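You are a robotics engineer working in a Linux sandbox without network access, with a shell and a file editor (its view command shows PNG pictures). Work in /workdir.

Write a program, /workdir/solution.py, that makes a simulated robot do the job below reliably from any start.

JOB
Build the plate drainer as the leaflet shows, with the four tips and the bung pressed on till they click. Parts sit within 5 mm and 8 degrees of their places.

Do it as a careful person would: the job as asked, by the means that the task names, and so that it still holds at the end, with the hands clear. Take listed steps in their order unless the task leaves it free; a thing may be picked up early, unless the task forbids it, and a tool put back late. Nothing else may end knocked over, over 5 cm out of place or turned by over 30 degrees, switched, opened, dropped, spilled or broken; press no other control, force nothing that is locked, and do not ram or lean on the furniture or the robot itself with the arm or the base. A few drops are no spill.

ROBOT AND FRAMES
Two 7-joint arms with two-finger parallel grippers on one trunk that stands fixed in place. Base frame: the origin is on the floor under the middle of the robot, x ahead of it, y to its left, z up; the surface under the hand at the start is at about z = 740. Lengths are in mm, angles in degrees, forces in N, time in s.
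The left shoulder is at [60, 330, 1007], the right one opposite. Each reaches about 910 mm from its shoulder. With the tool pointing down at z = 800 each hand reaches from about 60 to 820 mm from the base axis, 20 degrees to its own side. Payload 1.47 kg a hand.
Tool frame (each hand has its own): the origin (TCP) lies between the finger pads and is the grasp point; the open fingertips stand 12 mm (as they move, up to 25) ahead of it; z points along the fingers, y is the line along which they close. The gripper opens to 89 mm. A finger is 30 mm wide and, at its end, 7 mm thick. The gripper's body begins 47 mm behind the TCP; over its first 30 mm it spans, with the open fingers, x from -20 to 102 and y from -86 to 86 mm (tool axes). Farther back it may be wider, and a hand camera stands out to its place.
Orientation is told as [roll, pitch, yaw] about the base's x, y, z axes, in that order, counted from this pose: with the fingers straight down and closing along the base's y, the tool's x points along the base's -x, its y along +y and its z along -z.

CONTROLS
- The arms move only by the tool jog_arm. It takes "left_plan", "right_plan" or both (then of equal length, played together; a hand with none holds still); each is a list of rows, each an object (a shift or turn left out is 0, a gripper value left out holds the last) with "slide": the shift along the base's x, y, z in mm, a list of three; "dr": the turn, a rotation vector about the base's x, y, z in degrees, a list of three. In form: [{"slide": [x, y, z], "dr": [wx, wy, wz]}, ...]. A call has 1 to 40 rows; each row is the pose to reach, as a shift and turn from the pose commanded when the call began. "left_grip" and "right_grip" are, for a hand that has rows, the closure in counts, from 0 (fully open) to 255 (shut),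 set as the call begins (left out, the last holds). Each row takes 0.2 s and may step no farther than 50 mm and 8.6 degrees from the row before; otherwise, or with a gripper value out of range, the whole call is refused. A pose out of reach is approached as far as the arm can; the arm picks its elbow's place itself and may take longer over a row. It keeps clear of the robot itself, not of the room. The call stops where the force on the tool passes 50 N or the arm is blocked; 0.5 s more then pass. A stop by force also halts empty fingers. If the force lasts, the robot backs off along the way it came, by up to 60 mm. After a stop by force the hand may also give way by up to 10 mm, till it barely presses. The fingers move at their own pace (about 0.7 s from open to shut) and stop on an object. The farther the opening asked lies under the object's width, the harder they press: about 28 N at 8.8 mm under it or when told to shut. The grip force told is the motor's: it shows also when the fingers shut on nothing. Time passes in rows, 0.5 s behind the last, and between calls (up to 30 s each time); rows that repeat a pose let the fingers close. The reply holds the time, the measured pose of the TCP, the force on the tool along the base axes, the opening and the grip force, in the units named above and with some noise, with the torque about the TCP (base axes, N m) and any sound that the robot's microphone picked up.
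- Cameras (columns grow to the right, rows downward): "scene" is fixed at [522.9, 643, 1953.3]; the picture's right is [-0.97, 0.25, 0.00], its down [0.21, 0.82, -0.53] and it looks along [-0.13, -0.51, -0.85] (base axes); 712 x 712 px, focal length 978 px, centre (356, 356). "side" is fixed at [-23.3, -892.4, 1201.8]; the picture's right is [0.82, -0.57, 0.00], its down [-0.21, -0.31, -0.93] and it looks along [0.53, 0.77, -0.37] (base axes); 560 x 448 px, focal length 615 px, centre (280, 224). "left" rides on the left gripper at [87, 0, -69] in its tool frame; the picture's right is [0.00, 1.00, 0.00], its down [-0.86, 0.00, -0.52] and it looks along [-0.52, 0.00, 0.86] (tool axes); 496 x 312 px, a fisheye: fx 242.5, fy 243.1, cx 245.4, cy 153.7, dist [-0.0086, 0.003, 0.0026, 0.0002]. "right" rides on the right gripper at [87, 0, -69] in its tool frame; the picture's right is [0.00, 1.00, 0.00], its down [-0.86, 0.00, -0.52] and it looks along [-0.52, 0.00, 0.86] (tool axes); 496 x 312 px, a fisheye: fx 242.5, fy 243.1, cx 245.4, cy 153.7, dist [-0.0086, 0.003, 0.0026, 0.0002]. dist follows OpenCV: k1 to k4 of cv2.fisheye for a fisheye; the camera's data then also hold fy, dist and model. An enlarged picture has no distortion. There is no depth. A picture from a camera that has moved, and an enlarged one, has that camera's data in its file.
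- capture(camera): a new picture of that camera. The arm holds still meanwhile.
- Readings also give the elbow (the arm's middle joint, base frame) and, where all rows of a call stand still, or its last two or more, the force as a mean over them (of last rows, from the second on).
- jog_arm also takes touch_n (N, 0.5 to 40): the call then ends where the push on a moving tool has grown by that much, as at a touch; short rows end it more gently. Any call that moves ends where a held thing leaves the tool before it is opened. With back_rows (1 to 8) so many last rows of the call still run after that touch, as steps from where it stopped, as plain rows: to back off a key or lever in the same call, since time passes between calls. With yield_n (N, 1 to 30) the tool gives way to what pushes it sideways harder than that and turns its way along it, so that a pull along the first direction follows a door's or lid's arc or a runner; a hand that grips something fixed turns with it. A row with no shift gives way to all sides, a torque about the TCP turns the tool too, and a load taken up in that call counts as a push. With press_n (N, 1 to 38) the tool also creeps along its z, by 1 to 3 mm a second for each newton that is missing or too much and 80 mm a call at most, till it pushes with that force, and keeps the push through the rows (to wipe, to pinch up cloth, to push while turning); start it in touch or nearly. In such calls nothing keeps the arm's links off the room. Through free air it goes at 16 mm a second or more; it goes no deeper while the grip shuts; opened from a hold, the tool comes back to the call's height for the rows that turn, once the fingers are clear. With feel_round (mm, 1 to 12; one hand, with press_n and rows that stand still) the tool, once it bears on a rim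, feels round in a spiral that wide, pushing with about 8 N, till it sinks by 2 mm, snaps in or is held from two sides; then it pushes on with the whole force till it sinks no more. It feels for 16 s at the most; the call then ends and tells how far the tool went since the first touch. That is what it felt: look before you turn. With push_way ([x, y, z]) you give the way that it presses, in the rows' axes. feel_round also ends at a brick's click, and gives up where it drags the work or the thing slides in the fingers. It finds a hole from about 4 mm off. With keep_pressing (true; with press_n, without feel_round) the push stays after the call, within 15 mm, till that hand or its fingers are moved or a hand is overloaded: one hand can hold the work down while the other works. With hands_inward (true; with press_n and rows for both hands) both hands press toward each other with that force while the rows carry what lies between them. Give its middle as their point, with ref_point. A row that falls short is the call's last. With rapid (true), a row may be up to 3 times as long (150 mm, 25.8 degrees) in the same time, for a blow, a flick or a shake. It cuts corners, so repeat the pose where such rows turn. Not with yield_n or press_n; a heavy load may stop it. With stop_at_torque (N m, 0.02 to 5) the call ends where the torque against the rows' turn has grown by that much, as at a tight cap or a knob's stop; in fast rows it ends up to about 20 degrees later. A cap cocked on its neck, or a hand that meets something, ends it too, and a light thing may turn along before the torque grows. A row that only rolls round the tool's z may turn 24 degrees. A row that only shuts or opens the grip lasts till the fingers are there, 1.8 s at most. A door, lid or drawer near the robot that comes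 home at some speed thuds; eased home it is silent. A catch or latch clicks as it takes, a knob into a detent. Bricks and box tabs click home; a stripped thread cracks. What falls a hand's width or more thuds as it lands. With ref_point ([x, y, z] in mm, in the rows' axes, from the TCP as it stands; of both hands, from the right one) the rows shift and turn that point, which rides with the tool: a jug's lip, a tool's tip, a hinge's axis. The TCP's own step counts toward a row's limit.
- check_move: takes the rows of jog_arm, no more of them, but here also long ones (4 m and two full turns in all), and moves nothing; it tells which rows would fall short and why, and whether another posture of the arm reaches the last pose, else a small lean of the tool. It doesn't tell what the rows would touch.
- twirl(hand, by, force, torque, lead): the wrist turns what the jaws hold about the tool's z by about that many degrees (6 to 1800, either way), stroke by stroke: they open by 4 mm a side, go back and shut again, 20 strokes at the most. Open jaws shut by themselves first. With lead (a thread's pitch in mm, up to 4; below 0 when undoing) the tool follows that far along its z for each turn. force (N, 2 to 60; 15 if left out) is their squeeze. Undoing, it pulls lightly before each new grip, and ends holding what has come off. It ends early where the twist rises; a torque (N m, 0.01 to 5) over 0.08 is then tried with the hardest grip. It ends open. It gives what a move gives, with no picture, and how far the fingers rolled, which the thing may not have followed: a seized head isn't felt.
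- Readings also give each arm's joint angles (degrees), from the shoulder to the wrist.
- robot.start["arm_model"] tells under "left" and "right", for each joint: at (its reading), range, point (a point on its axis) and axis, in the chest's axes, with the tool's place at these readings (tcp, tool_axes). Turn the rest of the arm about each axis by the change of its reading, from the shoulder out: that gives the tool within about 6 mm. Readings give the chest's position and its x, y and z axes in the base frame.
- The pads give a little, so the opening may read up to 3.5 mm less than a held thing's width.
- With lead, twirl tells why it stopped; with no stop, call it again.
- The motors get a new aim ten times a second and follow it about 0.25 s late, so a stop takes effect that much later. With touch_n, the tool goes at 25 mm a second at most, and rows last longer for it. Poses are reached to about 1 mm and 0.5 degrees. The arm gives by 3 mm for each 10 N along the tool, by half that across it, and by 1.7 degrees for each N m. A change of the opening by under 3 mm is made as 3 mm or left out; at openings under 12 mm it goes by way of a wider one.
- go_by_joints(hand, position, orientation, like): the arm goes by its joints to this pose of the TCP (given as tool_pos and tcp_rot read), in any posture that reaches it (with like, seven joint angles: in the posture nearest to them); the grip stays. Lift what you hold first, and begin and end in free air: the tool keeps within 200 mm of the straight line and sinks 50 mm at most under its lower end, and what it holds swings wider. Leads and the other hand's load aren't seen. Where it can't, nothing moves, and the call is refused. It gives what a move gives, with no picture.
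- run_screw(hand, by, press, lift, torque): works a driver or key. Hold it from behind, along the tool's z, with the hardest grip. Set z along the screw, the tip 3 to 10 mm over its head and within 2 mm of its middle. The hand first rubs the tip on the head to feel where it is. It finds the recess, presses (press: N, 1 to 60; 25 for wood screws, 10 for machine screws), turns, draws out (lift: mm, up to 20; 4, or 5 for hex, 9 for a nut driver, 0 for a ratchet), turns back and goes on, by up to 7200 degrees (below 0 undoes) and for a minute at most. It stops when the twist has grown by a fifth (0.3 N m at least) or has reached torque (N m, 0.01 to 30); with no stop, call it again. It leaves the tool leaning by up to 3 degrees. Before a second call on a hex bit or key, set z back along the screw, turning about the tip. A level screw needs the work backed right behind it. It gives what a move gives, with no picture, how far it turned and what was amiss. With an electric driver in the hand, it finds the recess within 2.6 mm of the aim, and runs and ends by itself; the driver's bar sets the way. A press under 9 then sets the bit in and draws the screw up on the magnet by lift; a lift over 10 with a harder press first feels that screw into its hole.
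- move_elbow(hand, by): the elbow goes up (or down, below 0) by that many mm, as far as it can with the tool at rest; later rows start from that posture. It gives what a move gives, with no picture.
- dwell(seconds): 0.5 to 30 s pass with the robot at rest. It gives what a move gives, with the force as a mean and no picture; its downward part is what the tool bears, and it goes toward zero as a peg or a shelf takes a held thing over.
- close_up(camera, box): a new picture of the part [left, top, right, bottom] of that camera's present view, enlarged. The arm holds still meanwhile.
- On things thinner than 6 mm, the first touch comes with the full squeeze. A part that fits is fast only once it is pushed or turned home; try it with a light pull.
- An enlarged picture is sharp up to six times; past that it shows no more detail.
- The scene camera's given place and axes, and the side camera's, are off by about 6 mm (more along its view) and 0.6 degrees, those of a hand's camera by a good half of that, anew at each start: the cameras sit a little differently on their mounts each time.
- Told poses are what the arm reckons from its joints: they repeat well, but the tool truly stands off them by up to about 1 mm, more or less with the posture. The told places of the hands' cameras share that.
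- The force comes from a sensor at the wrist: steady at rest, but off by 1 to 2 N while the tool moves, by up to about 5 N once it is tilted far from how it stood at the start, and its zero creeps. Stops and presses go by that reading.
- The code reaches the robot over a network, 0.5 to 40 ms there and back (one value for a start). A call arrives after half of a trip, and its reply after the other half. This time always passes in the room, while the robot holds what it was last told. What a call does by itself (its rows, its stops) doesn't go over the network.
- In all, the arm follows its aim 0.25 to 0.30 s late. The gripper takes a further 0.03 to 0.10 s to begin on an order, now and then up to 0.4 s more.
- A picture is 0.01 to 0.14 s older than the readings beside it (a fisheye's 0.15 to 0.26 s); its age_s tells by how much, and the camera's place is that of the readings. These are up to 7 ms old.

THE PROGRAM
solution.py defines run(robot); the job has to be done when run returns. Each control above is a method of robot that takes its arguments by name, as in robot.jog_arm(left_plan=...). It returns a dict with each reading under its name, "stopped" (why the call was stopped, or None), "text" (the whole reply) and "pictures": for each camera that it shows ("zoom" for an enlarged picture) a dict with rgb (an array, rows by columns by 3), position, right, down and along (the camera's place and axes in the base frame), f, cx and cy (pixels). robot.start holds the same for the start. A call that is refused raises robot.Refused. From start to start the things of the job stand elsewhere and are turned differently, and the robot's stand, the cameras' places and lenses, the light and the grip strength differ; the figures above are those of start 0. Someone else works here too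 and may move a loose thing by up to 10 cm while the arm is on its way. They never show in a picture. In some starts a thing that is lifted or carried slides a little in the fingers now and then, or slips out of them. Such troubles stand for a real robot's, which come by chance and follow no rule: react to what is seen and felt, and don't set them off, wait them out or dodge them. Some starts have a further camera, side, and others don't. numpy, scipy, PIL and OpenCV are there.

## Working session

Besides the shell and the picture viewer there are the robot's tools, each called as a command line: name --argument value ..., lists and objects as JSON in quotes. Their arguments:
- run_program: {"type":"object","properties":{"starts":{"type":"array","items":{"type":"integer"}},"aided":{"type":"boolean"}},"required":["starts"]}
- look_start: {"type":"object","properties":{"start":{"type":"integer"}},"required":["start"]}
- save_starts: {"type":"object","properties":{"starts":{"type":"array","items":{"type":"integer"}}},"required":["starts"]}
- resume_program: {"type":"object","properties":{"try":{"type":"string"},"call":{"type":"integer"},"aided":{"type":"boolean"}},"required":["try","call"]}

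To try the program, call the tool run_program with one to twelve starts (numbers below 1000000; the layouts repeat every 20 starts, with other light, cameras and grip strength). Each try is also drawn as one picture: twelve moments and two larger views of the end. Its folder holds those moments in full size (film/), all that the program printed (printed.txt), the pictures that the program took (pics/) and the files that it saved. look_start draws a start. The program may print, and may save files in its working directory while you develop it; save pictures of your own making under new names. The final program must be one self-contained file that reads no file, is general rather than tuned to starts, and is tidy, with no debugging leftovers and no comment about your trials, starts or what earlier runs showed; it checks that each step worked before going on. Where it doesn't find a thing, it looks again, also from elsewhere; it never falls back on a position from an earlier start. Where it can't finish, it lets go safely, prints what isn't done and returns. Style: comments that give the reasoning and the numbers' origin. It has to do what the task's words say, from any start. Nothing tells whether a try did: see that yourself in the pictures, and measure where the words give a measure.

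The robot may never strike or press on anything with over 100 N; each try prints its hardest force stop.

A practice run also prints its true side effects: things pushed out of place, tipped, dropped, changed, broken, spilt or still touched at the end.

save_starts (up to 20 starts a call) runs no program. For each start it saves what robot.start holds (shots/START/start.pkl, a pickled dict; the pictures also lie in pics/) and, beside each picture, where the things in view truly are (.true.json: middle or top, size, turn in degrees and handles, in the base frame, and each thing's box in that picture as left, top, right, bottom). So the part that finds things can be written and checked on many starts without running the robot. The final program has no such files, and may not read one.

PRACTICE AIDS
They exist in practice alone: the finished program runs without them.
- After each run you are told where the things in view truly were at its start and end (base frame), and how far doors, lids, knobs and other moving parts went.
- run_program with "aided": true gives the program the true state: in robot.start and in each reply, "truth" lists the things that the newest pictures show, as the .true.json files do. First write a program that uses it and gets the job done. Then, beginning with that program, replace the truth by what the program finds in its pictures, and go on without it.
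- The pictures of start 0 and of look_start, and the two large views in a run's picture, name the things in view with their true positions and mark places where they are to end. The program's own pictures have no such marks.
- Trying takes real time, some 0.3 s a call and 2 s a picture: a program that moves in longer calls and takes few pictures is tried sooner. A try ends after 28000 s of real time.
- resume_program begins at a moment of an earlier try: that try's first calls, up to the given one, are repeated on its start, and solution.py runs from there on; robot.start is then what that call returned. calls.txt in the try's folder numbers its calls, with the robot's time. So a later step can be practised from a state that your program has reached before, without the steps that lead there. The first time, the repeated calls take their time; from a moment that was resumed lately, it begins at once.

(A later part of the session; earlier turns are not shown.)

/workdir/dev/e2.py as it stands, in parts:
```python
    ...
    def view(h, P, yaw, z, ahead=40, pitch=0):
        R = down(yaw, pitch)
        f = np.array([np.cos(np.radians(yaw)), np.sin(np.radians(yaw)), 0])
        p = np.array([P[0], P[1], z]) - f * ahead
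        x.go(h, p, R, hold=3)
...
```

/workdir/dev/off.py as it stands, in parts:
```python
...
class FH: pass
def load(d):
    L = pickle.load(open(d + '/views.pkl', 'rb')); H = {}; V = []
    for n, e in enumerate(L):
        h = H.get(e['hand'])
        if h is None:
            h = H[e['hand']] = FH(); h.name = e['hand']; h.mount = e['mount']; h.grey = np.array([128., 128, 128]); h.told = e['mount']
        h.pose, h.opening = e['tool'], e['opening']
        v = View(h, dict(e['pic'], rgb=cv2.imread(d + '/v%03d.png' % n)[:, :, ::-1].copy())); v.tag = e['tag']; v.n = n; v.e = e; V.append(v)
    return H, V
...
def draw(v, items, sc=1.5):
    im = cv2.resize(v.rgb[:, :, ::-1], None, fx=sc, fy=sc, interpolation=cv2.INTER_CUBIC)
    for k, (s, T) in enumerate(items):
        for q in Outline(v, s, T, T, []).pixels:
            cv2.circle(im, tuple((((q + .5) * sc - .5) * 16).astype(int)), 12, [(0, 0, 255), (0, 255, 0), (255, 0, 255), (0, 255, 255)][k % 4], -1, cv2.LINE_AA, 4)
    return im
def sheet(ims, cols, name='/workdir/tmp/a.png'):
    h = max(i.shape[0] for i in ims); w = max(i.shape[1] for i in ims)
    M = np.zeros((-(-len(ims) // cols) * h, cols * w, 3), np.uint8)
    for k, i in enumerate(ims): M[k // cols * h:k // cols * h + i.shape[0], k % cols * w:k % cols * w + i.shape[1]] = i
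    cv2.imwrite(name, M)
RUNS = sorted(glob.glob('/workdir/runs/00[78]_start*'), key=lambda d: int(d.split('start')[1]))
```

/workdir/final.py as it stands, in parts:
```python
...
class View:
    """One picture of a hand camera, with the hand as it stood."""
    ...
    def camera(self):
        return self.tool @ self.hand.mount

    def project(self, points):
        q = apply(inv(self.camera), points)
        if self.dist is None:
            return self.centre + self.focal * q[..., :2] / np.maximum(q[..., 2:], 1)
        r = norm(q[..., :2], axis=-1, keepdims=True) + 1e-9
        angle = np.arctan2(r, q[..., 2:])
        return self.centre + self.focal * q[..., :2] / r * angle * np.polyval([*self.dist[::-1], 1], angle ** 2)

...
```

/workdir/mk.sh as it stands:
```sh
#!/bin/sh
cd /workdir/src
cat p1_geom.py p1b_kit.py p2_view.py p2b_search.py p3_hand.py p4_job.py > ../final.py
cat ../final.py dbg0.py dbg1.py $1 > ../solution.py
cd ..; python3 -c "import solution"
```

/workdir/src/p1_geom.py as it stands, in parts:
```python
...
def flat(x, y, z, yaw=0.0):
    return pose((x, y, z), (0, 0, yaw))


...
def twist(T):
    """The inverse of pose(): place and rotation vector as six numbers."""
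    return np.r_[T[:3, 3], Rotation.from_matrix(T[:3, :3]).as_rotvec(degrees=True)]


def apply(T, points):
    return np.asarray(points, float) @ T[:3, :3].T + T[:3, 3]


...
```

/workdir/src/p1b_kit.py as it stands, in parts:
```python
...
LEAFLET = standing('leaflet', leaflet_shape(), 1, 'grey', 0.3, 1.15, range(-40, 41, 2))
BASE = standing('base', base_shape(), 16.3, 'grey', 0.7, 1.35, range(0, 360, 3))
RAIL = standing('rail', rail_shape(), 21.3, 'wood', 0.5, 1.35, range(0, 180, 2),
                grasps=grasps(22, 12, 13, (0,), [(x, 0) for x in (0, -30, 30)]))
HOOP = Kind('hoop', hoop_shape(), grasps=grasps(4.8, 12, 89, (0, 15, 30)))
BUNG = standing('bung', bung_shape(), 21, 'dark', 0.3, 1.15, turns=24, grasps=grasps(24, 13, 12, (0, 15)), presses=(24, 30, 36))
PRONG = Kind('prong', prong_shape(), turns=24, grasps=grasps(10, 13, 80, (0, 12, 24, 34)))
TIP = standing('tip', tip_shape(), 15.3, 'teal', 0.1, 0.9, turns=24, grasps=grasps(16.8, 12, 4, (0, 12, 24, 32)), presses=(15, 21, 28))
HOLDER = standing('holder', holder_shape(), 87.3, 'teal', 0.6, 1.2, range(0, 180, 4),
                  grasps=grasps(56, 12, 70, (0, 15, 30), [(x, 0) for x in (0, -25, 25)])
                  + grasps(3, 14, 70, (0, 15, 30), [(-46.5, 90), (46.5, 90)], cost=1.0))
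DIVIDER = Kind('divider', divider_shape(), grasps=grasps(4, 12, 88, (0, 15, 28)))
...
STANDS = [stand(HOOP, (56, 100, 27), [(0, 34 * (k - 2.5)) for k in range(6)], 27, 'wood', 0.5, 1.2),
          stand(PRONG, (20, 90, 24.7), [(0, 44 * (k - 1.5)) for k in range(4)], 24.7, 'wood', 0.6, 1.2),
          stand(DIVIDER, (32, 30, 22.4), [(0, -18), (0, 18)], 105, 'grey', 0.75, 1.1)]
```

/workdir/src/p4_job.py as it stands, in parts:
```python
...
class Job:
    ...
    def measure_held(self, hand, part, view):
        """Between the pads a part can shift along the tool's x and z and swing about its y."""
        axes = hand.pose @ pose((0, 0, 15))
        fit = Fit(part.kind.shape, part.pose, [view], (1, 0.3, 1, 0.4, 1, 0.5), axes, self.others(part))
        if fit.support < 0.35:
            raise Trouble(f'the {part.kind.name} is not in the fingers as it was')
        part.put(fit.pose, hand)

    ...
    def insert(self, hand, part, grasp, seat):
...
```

```bash
cd /workdir && cat > dev/sf.py <<'E'
"""sf.py run view... : draws the fits that used these views"""
import sys; sys.path.insert(0,'/workdir/dev')
from off import *
def show(d, ns, sc=1.5, cols=3, out='/workdir/tmp/a.png', plain=False):
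    d = glob.glob('/workdir/runs/'+d)[0]
    L = pickle.load(open(d + '/views.pkl', 'rb')); F = pickle.load(open(d + '/fits.pkl', 'rb'))
    K = {k.name: k for k in [LEAFLET, BASE, RAIL, HOOP, BUNG, PRONG, TIP, HOLDER, DIVIDER] + [s[0] for s in STANDS]}
    ims = []
    for n in ns:
        e = L[n]; h = FH(); h.pose, h.opening, h.mount = e['tool'], e['opening'], e['mount']
        v = View(h, dict(e['pic'], rgb=cv2.imread(d + '/v%03d.png' % n)[:, :, ::-1].copy()))
        im = draw(v, [] if plain else [(K[f['name']].shape, f['out']) for f in F if n in f['views'] and f['name'] in K], sc)
        cv2.putText(im, '%d %s' % (n, e['tag']), (4, 14), 0, .5, (0, 255, 255), 1); ims.append(im)
    sheet(ims, cols, out)
if __name__ == '__main__':
    a = sys.argv[1:]; plain = '-p' in a; a = [x for x in a if x != '-p']
    show(a[0], [int(x) for x in a[3:]], float(a[1]), int(a[2]), plain=plain)
E
python3 dev/sf.py 009_start0 1.2 3 35 38 40; awk '/== plan hoop/{f=1} f' runs/009_start4/log.txt | grep -E "fit|LOWER|==" | cut -c1-150; python3 -c "
import cv2;print(cv2.imread('runs/009_start0/v038.png').shape)"
```

```text
== plan hoop t=163
== pick hoop t=163
     fit hoop stand [36] sup 0.81 n 214 [-1.2, -0.1, 0.6, 0.0, 0.0, 0.1]
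     fit hoop [37] sup 0.85 n 122 [0.1, 0.4, -0.0, 0.1, 0.1, -0.3]
== insert hoop t=177
     fit base [38] sup 0.87 n 746 [0.8, -0.8, 0.6, -0.0, -0.2, -0.1]
     fit base [39] sup 0.85 n 601 [-0.2, 0.1, 0.5, -0.0, -0.3, 0.0]
     fit rail [40] sup 0.94 n 170 [0.7, -0.4, 0.0, 0.1, 0.0, -0.1]
     fit rail [40] sup 0.86 n 191 [0.3, -0.0, 0.0, 0.2, 0.0, 0.2]
     fit hoop [40] sup 0.70 n 136 [-0.1, 0.1, 0.1, -0.3, -0.1, -0.0]
   LOWER touched True left 0.2 of 22.0
     fit hoop [41] sup 0.88 n 124 [-0.0, 0.3, -0.0, 0.2, -0.3, 0.2]
== plan hoop t=192
== pick hoop t=192
     fit hoop stand [42] sup 0.82 n 220 [0.8, -0.0, 0.2, -0.0, 0.0, 0.1]
     fit hoop [43] sup 0.87 n 122 [0.1, 0.1, 0.0, 0.0, 0.1, -0.2]
== insert hoop t=202
     fit base [44] sup 0.86 n 709 [0.0, -0.1, 0.7, -0.1, -0.2, -0.1]
     fit base [45] sup 0.85 n 646 [-0.1, -0.2, 0.8, -0.0, -0.2, 0.1]
     fit rail [46] sup 0.90 n 206 [-0.3, -0.1, -0.2, 0.1, -0.1, 0.0]
     fit rail [46] sup 0.78 n 221 [0.1, -0.0, -0.0, 0.1, -0.0, 0.1]
     fit hoop [46] sup 0.70 n 138 [-0.2, 0.1, -0.1, -0.1, -0.4, -0.2]
   LOWER touched True left -0.2 of 22.0
     fit hoop [47] sup 0.89 n 126 [0.0, -0.0, -0.0, 0.2, 0.2, 0.0]
== plan hoop t=217
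== pick hoop t=217
     fit hoop stand [48] sup 0.82 n 220 [0.6, 0.5, -0.0, 0.0, 0.1, -0.1]
     fit hoop [49] sup 0.86 n 122 [0.1, 0.2, -0.0, -0.0, 0.1, -0.2]
== insert hoop t=226
     fit base [50] sup 0.86 n 709 [1.2, -1.4, 0.4, -0.1, -0.1, -0.1]
     fit base [51] sup 0.83 n 607 [-0.5, 1.1, 0.7, -0.0, -0.2, 0.1]
     fit rail [52] sup 0.87 n 240 [-0.1, 0.4, -0.1, 0.0, 0.0, -0.1]
     fit rail [52] sup 0.81 n 268 [-0.2, 0.3, -0.1, 0.1, -0.1, -0.2]
     fit hoop [52] sup 0.72 n 138 [0.1, 0.1, 0.2, -0.1, 0.4, -0.3]
   LOWER touched True left -1.0 of 22.0
     fit hoop [53] sup 0.82 n 128 [-0.1, 0.6, -0.0, 2.5, -0.1, -0.2]
== plan hoop t=242
== plan hoop t=242
== plan hoop t=242
== plan hoop t=242
(496, 496, 3)
```

View /workdir/tmp/a.png

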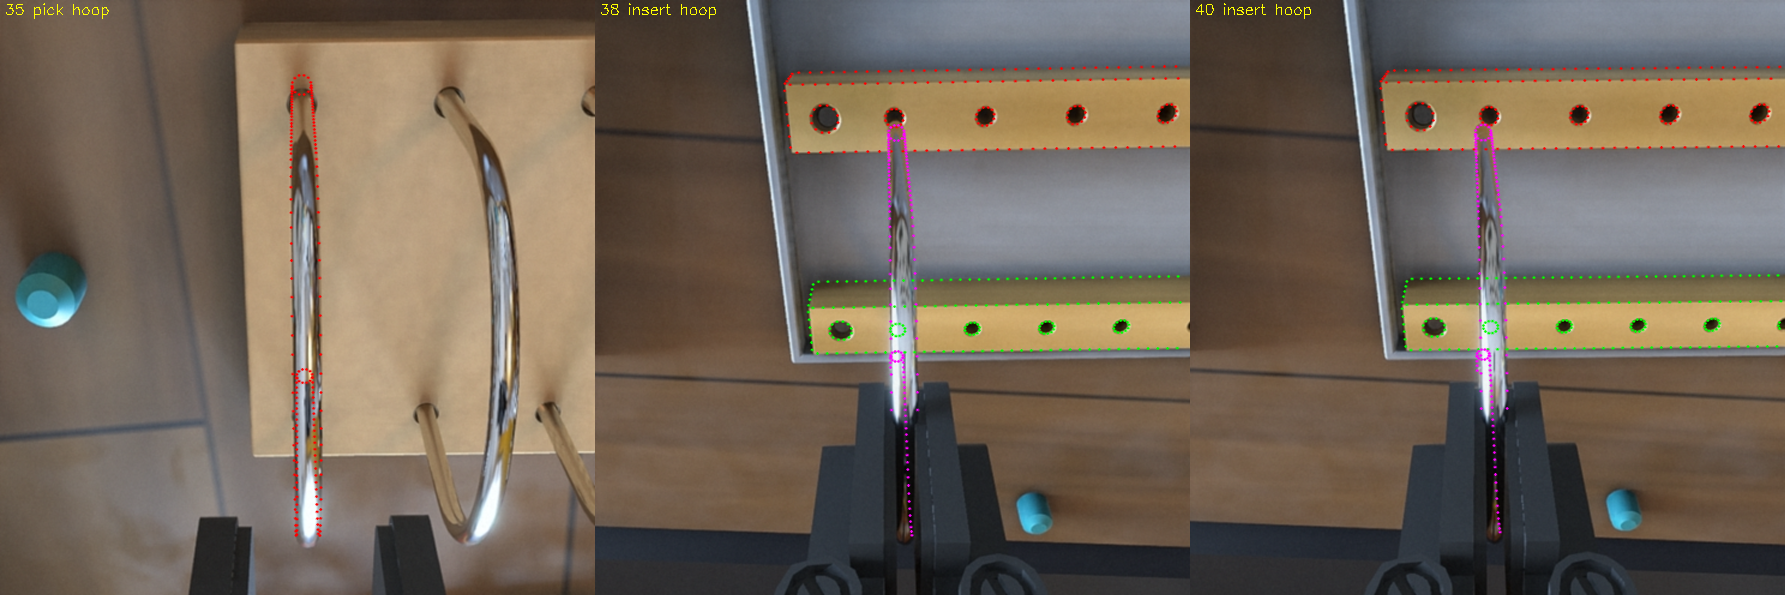

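```bash
cd /workdir && sed -i "s/grasps=grasps(4.8, 12, 89, (0, 15, 30)))/grasps=grasps(4.8, 11, 95, (0, 15, 30)))/" src/p1b_kit.py && python3 - <<'E'
import re
s=open('/workdir/src/p4_job.py').read()
s=s.replace("(1, 0.3, 1, 0.4, 1, 0.5), axes","(1, 0.3, 1, 0.8, 0.6, 0.5), axes")
open('/workdir/src/p4_job.py','w').write(s)
E
./mk.sh
```

```text
(no output)
```

run_program --starts '[0,1,4]'

```text
start 0: the program ran to its end; ended at 153 s after 100 calls; force stops 0; side effects: none; picture: runs/010_start0/film.png
truly, at the start (base frame, mm): drip base middle [445.0, -97.0, 754.0], turned -85.0 degrees; hoop rail middle [281.0, 15.0, 751.0], turned -87.0 degrees; hoop rail middle [266.0, -236.0, 751.0], turned 107.0 degrees; plate hoop middle [333.0, 203.0, 798.0], turned -5.0 degrees; plate hoop middle [366.0, 201.0, 798.0], turned -5.0 degrees; plate hoop middle [400.0, 198.0, 798.0], turned -5.0 degrees; plate hoop middle [434.0, 195.0, 798.0], turned -5.0 degrees; plate hoop middle [468.0, 192.0, 798.0], turned -5.0 degrees; plate hoop middle [502.0, 190.0, 798.0], turned -5.0 degrees; glass prong middle [387.0, -320.0, 801.0], turned -88.0 degrees; glass prong middle [431.0, -319.0, 801.0], turned -88.0 degrees; glass prong middle [474.0, -317.0, 801.0], turned -88.0 degrees; glass prong middle [518.0, -316.0, 801.0], turned -88.0 degrees; cutlery holder middle [628.0, -349.0, 784.0], turned -64.0 degrees; cutlery divider middle [447.0, -400.0, 795.0], turned -93.0 degrees; cutlery divider middle [483.0, -402.0, 795.0], turned -93.0 degrees
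truly, at the end (base frame, mm): drip base middle [445.0, -97.0, 754.0], turned -85.0 degrees; hoop rail middle [283.0, 18.0, 751.0], turned -87.0 degrees; hoop rail middle [445.0, -59.0, 758.0], turned 95.0 degrees; plate hoop middle [333.0, 203.0, 798.0], turned -5.0 degrees; plate hoop middle [366.0, 201.0, 798.0], turned -5.0 degrees; plate hoop middle [400.0, 198.0, 798.0], turned -5.0 degrees; plate hoop middle [434.0, 195.0, 798.0], turned -5.0 degrees; plate hoop middle [468.0, 192.0, 798.0], turned -5.0 degrees; plate hoop middle [502.0, 190.0, 798.0], turned -5.0 degrees; glass prong middle [387.0, -320.0, 801.0], turned -88.0 degrees; glass prong middle [431.0, -319.0, 801.0], turned -88.0 degrees; glass prong middle [474.0, -317.0, 801.0], turned -88.0 degrees; glass prong middle [518.0, -316.0, 801.0], turned -88.0 degrees; cutlery holder middle [628.0, -349.0, 784.0], turned -64.0 degrees; cutlery divider middle [447.0, -400.0, 795.0], turned -93.0 degrees; cutlery divider middle [483.0, -402.0, 795.0], turned -93.0 degrees
Trying again: the left hand did not arrive (stopped in row 3 (left hand): the held thing left the tool; the commanded pose is now the measured one).
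Trying again: the rail slipped out.
Trying again: the rail slipped out.
Trying again: the rail slipped out.
Not finished: a rail could not be fitted.

start 1: the program ran to its end; ended at 381 s after 299 calls; force stops 0; side effects: none; picture: runs/010_start1/film.png
truly, at the start (base frame, mm): drip base middle [437.0, 37.0, 754.0], turned -91.0 degrees; hoop rail middle [285.0, 153.0, 751.0], turned -91.0 degrees; hoop rail middle [273.0, -89.0, 751.0], turned -92.0 degrees; plate hoop middle [358.0, 275.0, 798.0], turned 3.0 degrees; plate hoop middle [392.0, 277.0, 798.0], turned 3.0 degrees; plate hoop middle [426.0, 278.0, 798.0], turned 3.0 degrees; plate hoop middle [460.0, 280.0, 798.0], turned 3.0 degrees; plate hoop middle [494.0, 282.0, 798.0], turned 3.0 degrees; plate hoop middle [528.0, 283.0, 798.0], turned 3.0 degrees; glass prong middle [362.0, -176.0, 801.0], turned -92.0 degrees; glass prong middle [406.0, -177.0, 801.0], turned -92.0 degrees; glass prong middle [450.0, -179.0, 801.0], turned -92.0 degrees; glass prong middle [494.0, -181.0, 801.0], turned -92.0 degrees; cutlery holder middle [620.0, -354.0, 784.0], turned 6.0 degrees; cutlery divider middle [492.0, -268.0, 795.0], turned -104.0 degrees; cutlery divider middle [527.0, -277.0, 795.0], turned -104.0 degrees
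truly, at the end (base frame, mm): drip base middle [437.0, 37.0, 754.0], turned -91.0 degrees; hoop rail middle [355.0, 76.0, 758.0], turned -91.0 degrees; hoop rail middle [439.0, 75.0, 758.0], turned -91.0 degrees; plate hoop middle [396.0, -1.0, 801.0], turned -91.0 degrees; plate hoop middle [397.0, 31.0, 801.0], turned 89.0 degrees; plate hoop middle [398.0, 61.0, 801.0], turned 89.0 degrees; plate hoop middle [398.0, 90.0, 801.0], turned 89.0 degrees; plate hoop middle [398.0, 121.0, 801.0], turned 89.0 degrees; plate hoop middle [398.0, 151.0, 801.0], turned 89.0 degrees; glass prong middle [362.0, -176.0, 801.0], turned -92.0 degrees; glass prong middle [406.0, -177.0, 801.0], turned -92.0 degrees; glass prong middle [450.0, -179.0, 801.0], turned -92.0 degrees; glass prong middle [494.0, -181.0, 801.0], turned -92.0 degrees; cutlery holder middle [620.0, -354.0, 784.0], turned 6.0 degrees; cutlery divider middle [492.0, -268.0, 795.0], turned -104.0 degrees; cutlery divider middle [527.0, -277.0, 795.0], turned -104.0 degrees
Trying again: the left hand did not arrive (out of reach).
Trying again: the left hand did not arrive (out of reach).
Trying again: the left hand did not arrive (out of reach).
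Trying again: the left hand did not arrive (out of reach).
Not finished: a bung could not be fitted.

start 4: the program ran to its end; ended at 192 s after 127 calls; force stops 0; side effects: none; picture: runs/010_start4/film.png
truly, at the start (base frame, mm): drip base middle [468.0, 17.0, 754.0], turned -87.0 degrees; hoop rail middle [273.0, 136.0, 751.0], turned -88.0 degrees; hoop rail middle [264.0, -120.0, 751.0], turned -100.0 degrees; plate hoop middle [389.0, 289.0, 798.0], turned -3.0 degrees; plate hoop middle [423.0, 287.0, 798.0], turned -3.0 degrees; plate hoop middle [457.0, 285.0, 798.0], turned -3.0 degrees; plate hoop middle [491.0, 284.0, 798.0], turned -3.0 degrees; plate hoop middle [525.0, 282.0, 798.0], turned -3.0 degrees; plate hoop middle [559.0, 280.0, 798.0], turned -3.0 degrees; glass prong middle [406.0, -213.0, 801.0], turned -88.0 degrees; glass prong middle [450.0, -211.0, 801.0], turned -88.0 degrees; glass prong middle [494.0, -209.0, 801.0], turned -88.0 degrees; glass prong middle [538.0, -207.0, 801.0], turned -88.0 degrees; cutlery holder middle [681.0, -219.0, 784.0], turned 106.0 degrees; cutlery divider middle [361.0, -315.0, 795.0], turned -83.0 degrees; cutlery divider middle [397.0, -311.0, 795.0], turned -83.0 degrees
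truly, at the end (base frame, mm): drip base middle [468.0, 17.0, 754.0], turned -87.0 degrees; hoop rail middle [384.0, 52.0, 758.0], turned -87.0 degrees; hoop rail middle [468.0, 56.0, 758.0], turned -87.0 degrees; plate hoop middle [389.0, 289.0, 798.0], turned -3.0 degrees; plate hoop middle [423.0, 287.0, 798.0], turned -3.0 degrees; plate hoop middle [457.0, 285.0, 798.0], turned -3.0 degrees; plate hoop middle [491.0, 284.0, 798.0], turned -3.0 degrees; plate hoop middle [525.0, 282.0, 798.0], turned -3.0 degrees; plate hoop middle [423.0, 127.0, 801.0], turned 93.0 degrees; glass prong middle [406.0, -213.0, 801.0], turned -88.0 degrees; glass prong middle [450.0, -211.0, 801.0], turned -88.0 degrees; glass prong middle [494.0, -209.0, 801.0], turned -88.0 degrees; glass prong middle [538.0, -207.0, 801.0], turned -88.0 degrees; cutlery holder middle [681.0, -219.0, 784.0], turned 106.0 degrees; cutlery divider middle [361.0, -315.0, 795.0], turned -83.0 degrees; cutlery divider middle [397.0, -311.0, 795.0], turned -83.0 degrees
Trying again: no hand can bring a hoop to its place.
Trying again: no hand can bring a hoop to its place.
Trying again: no hand can bring a hoop to its place.
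Trying again: no hand can bring a hoop to its place.
Not finished: a hoop could not be fitted.
```

```bash
cd /workdir && tail -22 runs/010_start0/log.txt | cut -c1-330; echo; grep -E "LOWER|fit hoop \[" runs/010_start1/log.txt | cut -c1-100;  awk '/== plan bung/{f=1} f' runs/010_start1/log.txt | head -12| cut -c1-330; echo; grep -E "fit hoop" runs/010_start4/log.txt
```

```text
   l t136.1 n3 [281.8, 14.7, 922.8] hd-87 ln0 miss [-0.3, -0.0, -0.4, 0.0, 0.1, -0.0] F [0.1, 0.3, 0.1] op 0.0 st349 el1294 j7 -47  
   l t137.4 n4 [361.7, -65.9, 921.9] hd-85 ln0 miss [0.3, -0.2, 0.2, -0.1, -0.0, 0.1] F [0.2, 0.3, -0.1] op 0.0 st452 el1285 j7 -23  
   look v030 left insert rail
     fit base [30] sup 0.86 n 396 [-0.9, 0.4, 0.6, 0.1, 0.1, -0.1]
   l t139.2 n6 [361.5, -64.5, 818.0] hd-86 ln0 miss [-0.1, 0.3, 0.5, -0.0, 0.1, -0.0] F [0.1, 0.2, 0.2] op 0.0 st425 el1257 j7 -14  
!! TROUBLE in insert the rail slipped out
== insert rail t=139
   l t140.8 n5 [360.8, -64.3, 921.5] hd-86 ln0 miss [-0.3, 0.8, 0.6, -0.0, 0.0, -0.0] F [0.0, 0.0, -0.3] op 0.0 st450 el1286 j7 -24  
   l t141.7 n2 [362.5, -65.0, 922.7] hd-86 ln0 miss [0.5, -0.7, -0.6, -0.0, -0.0, -0.0] F [0.3, 0.2, 0.3] op 0.0 st452 el1285 j7 -24  
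   look v031 left insert rail
     fit base [31] sup 0.87 n 395 [-0.3, 0.0, 0.6, 0.1, 0.1, -0.0]
   l t143.5 n6 [361.5, -64.6, 818.5] hd-86 ln0 miss [0.3, 0.4, 0.1, -0.0, 0.1, -0.0] F [0.2, 0.1, 0.3] op 0.0 st425 el1257 j7 -14  
!! TROUBLE in insert the rail slipped out
== insert rail t=144
   l t145.1 n5 [361.3, -64.3, 921.8] hd-86 ln0 miss [-0.2, 0.4, 0.3, -0.0, 0.0, -0.0] F [0.1, 0.3, -0.1] op 0.0 st450 el1286 j7 -23  
   l t146.0 n2 [361.5, -64.1, 921.7] hd-86 ln0 miss [-0.2, 0.3, 0.4, -0.0, -0.0, -0.0] F [0.1, 0.1, 0.2] op 0.0 st451 el1285 j7 -23  
   look v032 left insert rail
     fit base [32] sup 0.86 n 395 [-0.2, -0.5, 0.5, 0.1, 0.1, -0.0]
   l t147.8 n6 [361.8, -64.0, 818.6] hd-86 ln0 miss [-0.1, -0.4, -0.1, -0.0, 0.1, -0.1] F [0.2, 0.0, 0.2] op 0.0 st424 el1257 j7 -14  
!! TROUBLE in insert the rail slipped out
   l t149.4 n5 [361.7, -63.7, 922.7] hd-86 ln0 miss [-0.4, -0.1, -0.6, -0.0, 0.0, -0.0] F [0.2, 0.0, 0.0] op 0.0 st451 el1286 j7 -23  
   l t153.1 n16 [330.2, 500.1, 1030.0] hd30 ln0 miss [0.2, 0.0, 0.0, 0.1, -0.2, 0.2] F [0.0, -0.4, -0.3] op 0.0 st364 el1283 j7 -8  

   LOWER touched True left -0.5 of 16.0
   LOWER touched True left -0.4 of 16.0
     fit hoop [35] sup 0.89 n 122 [0.1, -0.3, 0.0, -0.1, 0.1, 0.1]
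     fit hoop [38] sup 0.66 n 132 [-0.2, 0.1, 0.0, 0.1, -0.1, 0.1]
   LOWER touched True left -0.0 of 22.0
     fit hoop [39] sup 0.86 n 126 [-0.0, -0.1, -0.0, -0.0, -0.1, 0.1]
     fit hoop [41] sup 0.89 n 120 [0.0, -0.1, 0.0, 0.1, 0.0, -0.1]
     fit hoop [44] sup 0.67 n 133 [0.0, 0.1, 0.1, -0.1, 0.0, 0.3]
   LOWER touched True left 0.1 of 22.0
     fit hoop [45] sup 0.81 n 128 [-0.1, 0.0, -0.0, 1.9, 0.0, -0.0]
     fit hoop [47] sup 0.89 n 120 [-0.0, 0.3, 0.0, 0.2, -0.1, -0.2]
     fit hoop [50] sup 0.69 n 132 [-0.2, -0.0, -0.0, -0.4, -0.1, 0.5]
   LOWER touched True left -0.4 of 22.0
     fit hoop [51] sup 0.82 n 126 [0.0, -0.2, -0.0, -0.1, 0.2, 0.5]
     fit hoop [53] sup 0.90 n 120 [0.0, -0.1, 0.0, -0.1, 0.0, -0.1]
     fit hoop [56] sup 0.64 n 132 [-0.1, 0.1, -0.0, -0.0, -0.1, 0.2]
   LOWER touched True left 21.1 of 22.0
     fit hoop [58] sup 0.66 n 132 [-0.1, -0.0, -0.1, 0.0, -0.1, 0.1]
   LOWER touched True left 21.2 of 22.0
     fit hoop [60] sup 0.63 n 132 [-0.0, -0.0, 0.1, -0.0, 0.0, -0.1]
   LOWER touched True left 21.0 of 22.0
     fit hoop [62] sup 0.66 n 132 [-0.0, -0.1, 0.0, 0.0, 0.0, 0.0]
   LOWER touched True left 20.7 of 22.0
     fit hoop [64] sup 0.62 n 132 [-0.2, 0.0, 0.0, 0.1, -0.1, -0.1]
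   LOWER touched True left 20.5 of 22.0
     fit hoop [66] sup 0.64 n 132 [-0.1, 0.0, -0.0, 0.0, -0.1, 0.1]
   LOWER touched True left 20.8 of 22.0
     fit hoop [68] sup 0.67 n 132 [0.1, 0.0, 0.1, 0.5, 0.1, 0.2]
   LOWER touched True left 20.8 of 22.0
     fit hoop [70] sup 0.69 n 132 [-0.0, 0.1, -0.0, 0.2, -0.1, -0.0]
   LOWER touched True left 20.9 of 22.0
     fit hoop [72] sup 0.68 n 132 [0.0, 0.1, -0.0, 0.2, -0.0, -0.1]
   LOWER touched True left 20.4 of 22.0
     fit hoop [74] sup 0.72 n 132 [0.0, 0.1, -0.0, 0.1, -0.0, -0.1]
   LOWER touched True left 20.4 of 22.0
     fit hoop [76] sup 0.70 n 132 [0.2, 0.0, -0.0, -0.0, 0.0, 0.0]
   LOWER touched True left 21.1 of 22.0
     fit hoop [78] sup 0.71 n 132 [-0.1, -0.0, -0.1, -0.1, -0.1, 0.0]
   LOWER touched True left -1.0 of 22.0
     fit hoop [79] sup 0.82 n 126 [0.0, -0.3, -0.0, -0.2, 0.3, 0.3]
     fit hoop [81] sup 0.90 n 122 [-0.0, -0.3, 0.0, 0.0, -0.1, -0.1]
     fit hoop [84] sup 0.66 n 133 [0.1, -0.0, 0.0, -0.2, 0.1, 0.5]
   LOWER touched True left -0.1 of 22.0
     fit hoop [85] sup 0.81 n 126 [0.0, -0.3, -0.0, -0.1, 0.2, 0.4]
     fit hoop [87] sup 0.92 n 94 [-0.0, -0.5, -0.0, -0.5, -0.0, 0.5]
     fit hoop [90] sup 0.70 n 74 [0.0, -0.1, 0.1, 0.3, 0.1, -0.0]
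   LOWER touched True left 21.2 of 22.0
     fit hoop [92] sup 0.72 n 75 [-0.6, -0.1, -0.1, -0.2, -0.4, 0.1]
   LOWER touched True left 0.1 of 22.0
     fit hoop [93] sup 0.81 n 96 [0.0, -0.1, -0.0, 2.1, 0.2, -0.0]
== plan bung t=366
   plan left cost 1.9 lean 0 at [228.0, -266.0, 740.0] w 24
== pick bung t=366
   r t369.8 n13 [329.6, -500.6, 1029.8] hd-30 ln0 miss [-0.0, 0.7, 0.2, 0.0, -0.2, 0.0] F [-0.3, -0.1, 0.2] op 16.0 st364 el1276 j7 -15  
   l t374.0 n19 [230.1, -248.6, 911.2] hd-73 ln0 miss [-15.8, -6.6, -2.2, -0.1, -0.2, -2.1] F [0.1, 0.0, -0.1] op 36.8 st549 el1227 j7 14  ['left hand out of reach, approached as far as the arm can: row 18 (row 18: the arm would meet the other arm; short by 18.0 mm and 2.0 degrees)']
!! TROUBLE in pick the left hand did not arrive (out of reach)
== plan bung t=374
   plan left cost 1.5 lean 0 at [228.0, -266.0, 740.0] w 24
== pick bung t=374
   l t374.9 n2 [229.6, -249.6, 910.9] hd-73 ln0 miss [-15.0, -5.8, -1.9, -0.1, -0.2, -2.2] F [-0.1, 0.1, -0.3] op 36.8 st550 el1227 j7 14  ['left hand out of reach, approached as far as the arm can: row 1 (row 1: the arm would meet the other arm; short by 16.0 mm and 2.0 degrees)']
!! TROUBLE in pick the left hand did not arrive (out of reach)
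== plan bung t=375

     fit hoop stand [36] sup 0.81 n 214 [-0.8, -0.6, 0.4, -0.0, 0.0, 0.0]
     fit hoop [37] sup 0.87 n 122 [0.1, 0.3, -0.0, 0.1, 0.1, -0.2]
     fit hoop [40] sup 0.71 n 140 [0.1, 0.0, 0.2, -0.4, 0.1, -0.1]
     fit hoop [41] sup 0.84 n 126 [-0.1, 0.3, 0.0, 2.7, -0.3, -0.1]
```

```bash
cd /workdir && grep -B6 -A3 "held thing left" runs/010_start0/log.txt | head -24 | cut -c1-400; python3 dev/sf.py 010_start1 1.3 3 53 56 58 70 78 79
```

```text
     fit rail [29] sup 0.98 n 220 [0.3, -0.6, 0.6, -0.0, 0.0, -0.0]
   l t129.7 n4 [280.6, 15.4, 795.5] hd-87 ln0 miss [-0.2, 0.6, -0.4, 0.0, -0.1, -0.1] F [0.2, 0.1, 0.0] op 33.7 st311 el1296 j7 -26  
   l t131.2 n5 [281.8, 15.1, 779.6] hd-87 ln0 miss [0.2, -0.6, -0.4, 0.0, -0.1, -0.1] F [0.3, -0.1, 0.1] op 33.7 st310 el1290 j7 -20 {'touch_n': 4} 
   l t132.3 n2 [281.7, 15.1, 779.7] hd-87 ln0 miss [0.1, -0.2, -0.3, 0.0, -0.0, -0.0] F [-0.4, 0.3, 1.3] op 22.0 st310 el1290 j7 -20  
   l t133.9 n5 [281.9, 14.8, 809.3] hd-87 ln0 miss [0.3, -0.3, 0.2, 0.0, -0.1, -0.1] F [0.2, 0.1, -0.7] op 22.0 st314 el1299 j7 -30  
== insert rail t=134
   l t134.9 n5 [281.8, 14.4, 881.4] hd-87 ln0 miss [0.7, -0.0, 40.8, 0.1, 0.2, 0.0] F [0.5, 0.2, -0.2] op 0.0 st332 el1298 j7 -45  ['stopped in row 3 (left hand): the held thing left the tool; the commanded pose is now the measured one']
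!! TROUBLE in insert the left hand did not arrive (stopped in row 3 (left hand): the held thing left the tool; the commanded pose is now the measured one)
== insert rail t=135
   l t136.1 n3 [281.8, 14.7, 922.8] hd-87 ln0 miss [-0.3, -0.0, -0.4, 0.0, 0.1, -0.0] F [0.1, 0.3, 0.1] op 0.0 st349 el1294 j7 -47  
   l t137.4 n4 [361.7, -65.9, 921.9] hd-85 ln0 miss [0.3, -0.2, 0.2, -0.1, -0.0, 0.1] F [0.2, 0.3, -0.1] op 0.0 st452 el1285 j7 -23  
```

View /workdir/tmp/a.png

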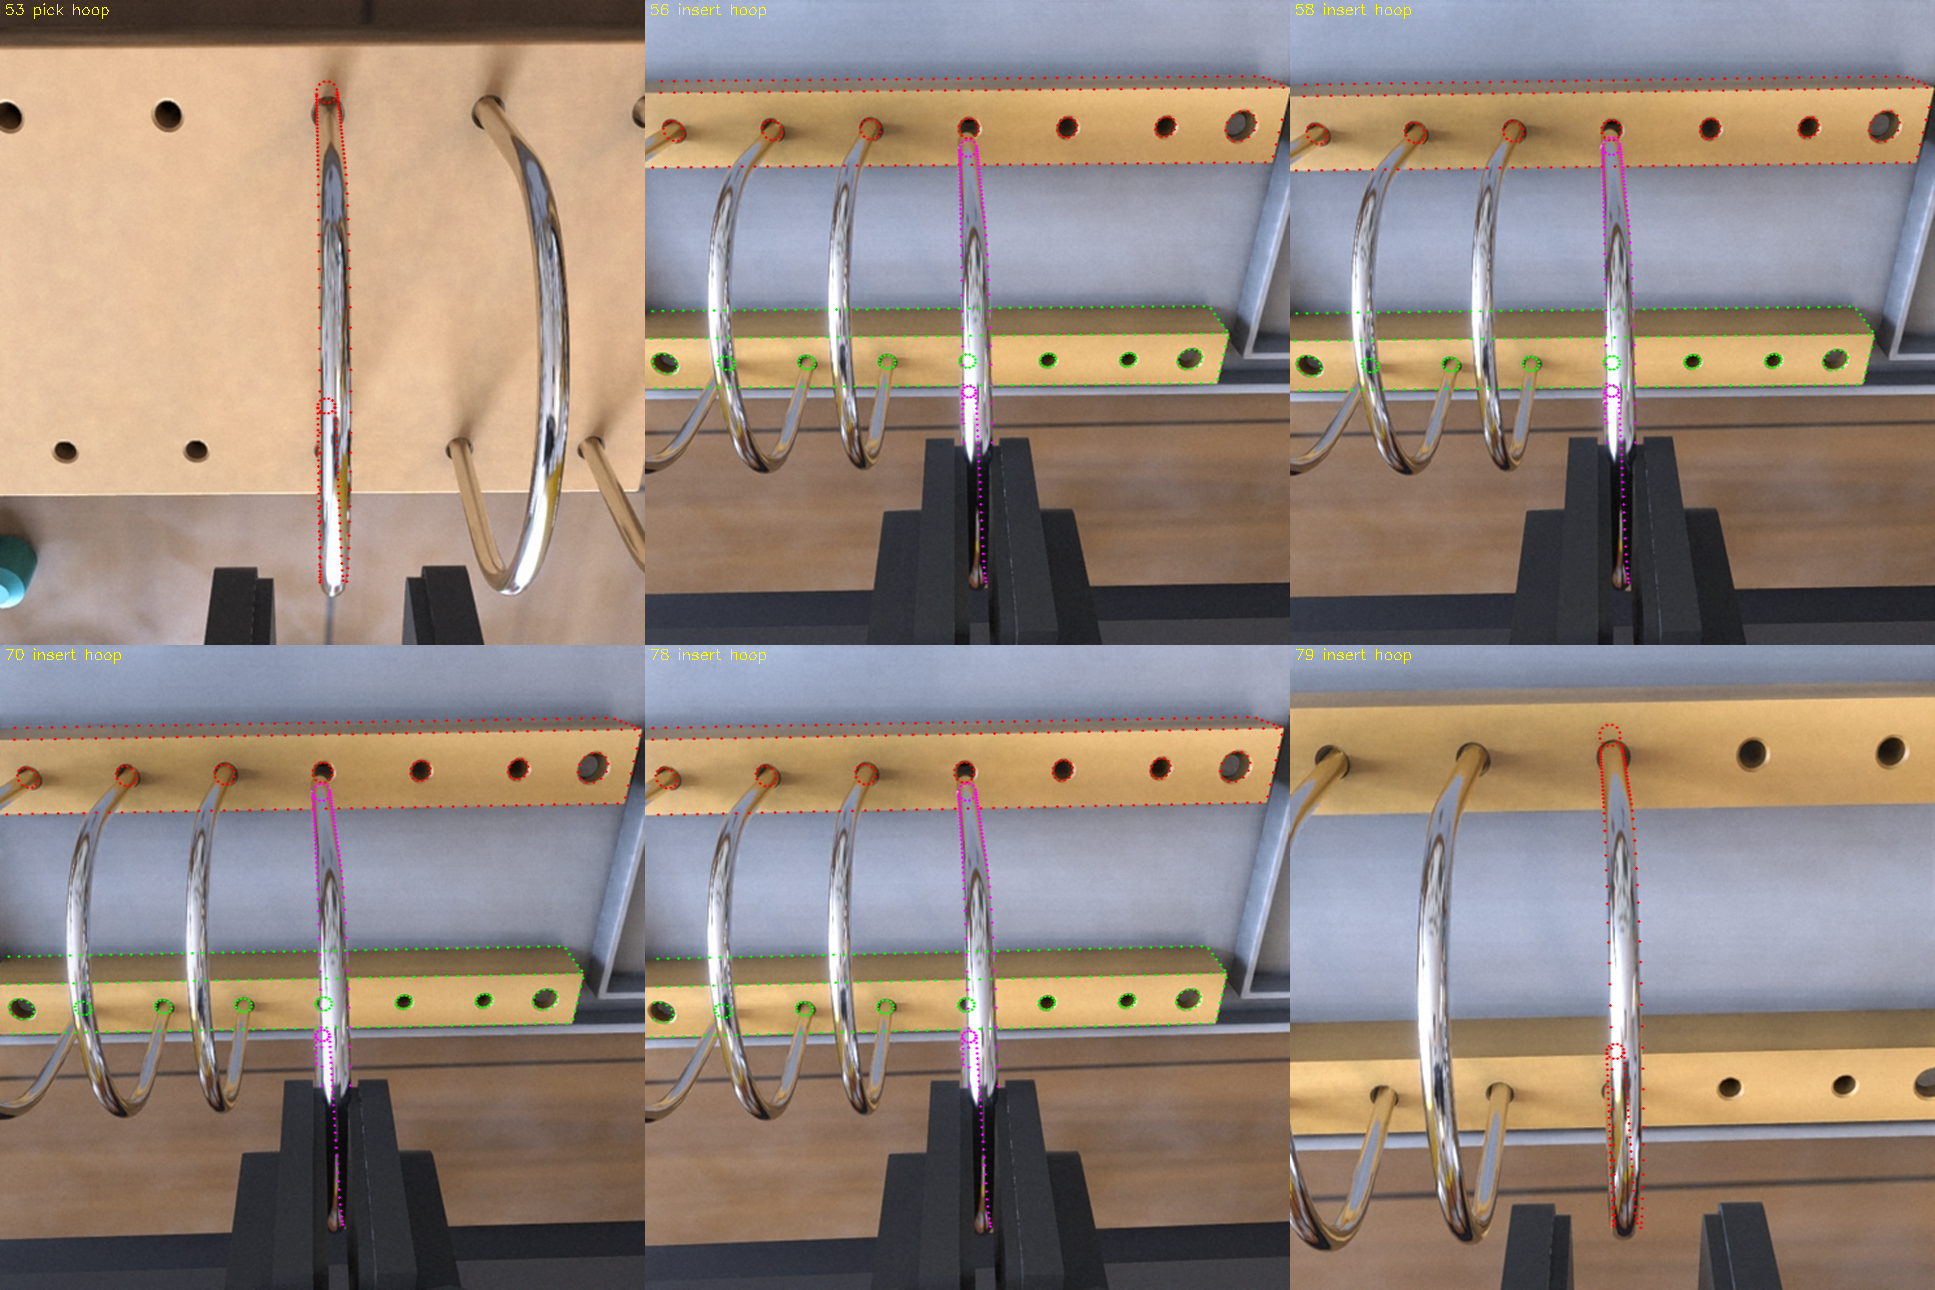

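```bash
cd /workdir && python3 - <<'E'
import sys; sys.path.insert(0,'dev')
from off import *
d='runs/010_start1'
L = pickle.load(open(d + '/views.pkl', 'rb')); F = pickle.load(open(d + '/fits.pkl', 'rb'))
ims=[]
for n in (38,44,50,56,70,78,84,90):
    e = L[n]; h = FH(); h.pose, h.opening, h.mount = e['tool'], e['opening'], e['mount']
    v = View(h, dict(e['pic'], rgb=cv2.imread(d + '/v%03d.png' % n)[:, :, ::-1].copy()))
    T=[f['out'] for f in F if n in f['views'] and f['name']=='hoop'][0]
    ends=apply(T,[(42,0,0),(-42,0,0)]); s=np.argmin(norm(ends-v.camera[:3,3],axis=1)); c=v.project(ends[s]).astype(int)
    x0,y0=c[0]-25,c[1]-30
    im=cv2.resize(v.rgb[y0:y0+70,x0:x0+50,::-1],None,fx=5,fy=5,interpolation=cv2.INTER_CUBIC)
    a=np.linspace(0,6.28,16); ring=v.project(ends[s]+2.4*np.c_[np.cos(a),np.sin(a),0*a])
    im2=im.copy()
    for q in ring: cv2.circle(im2,tuple(((q-(x0,y0)+.5)*5).astype(int)),1,(0,0,255),-1)
    ims.append(np.vstack([im,im2])); print(n, v.focal, np.round(twist(inv(v.tool)@T@flat(0,0,0,0))[:3],2))
sheet(ims,8)
E
```

```text
38 [492.7 492.7] [ -0.75  -0.17 120.32]
44 [495.5 495.5] [ -0.04   0.19 120.63]
50 [492.7 492.7] [ -0.36   0.7  120.42]
56 [492.1 492.1] [ -0.94   0.17 120.63]
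70 [492.9 492.9] [ -1.79  -1.49 120.68]
78 [495.5 495.5] [ -1.96  -1.65 120.53]
84 [491.8 491.8] [  0.62   0.29 120.37]
90 [616.3 616.3] [-25.26  -0.55 117.66]
```

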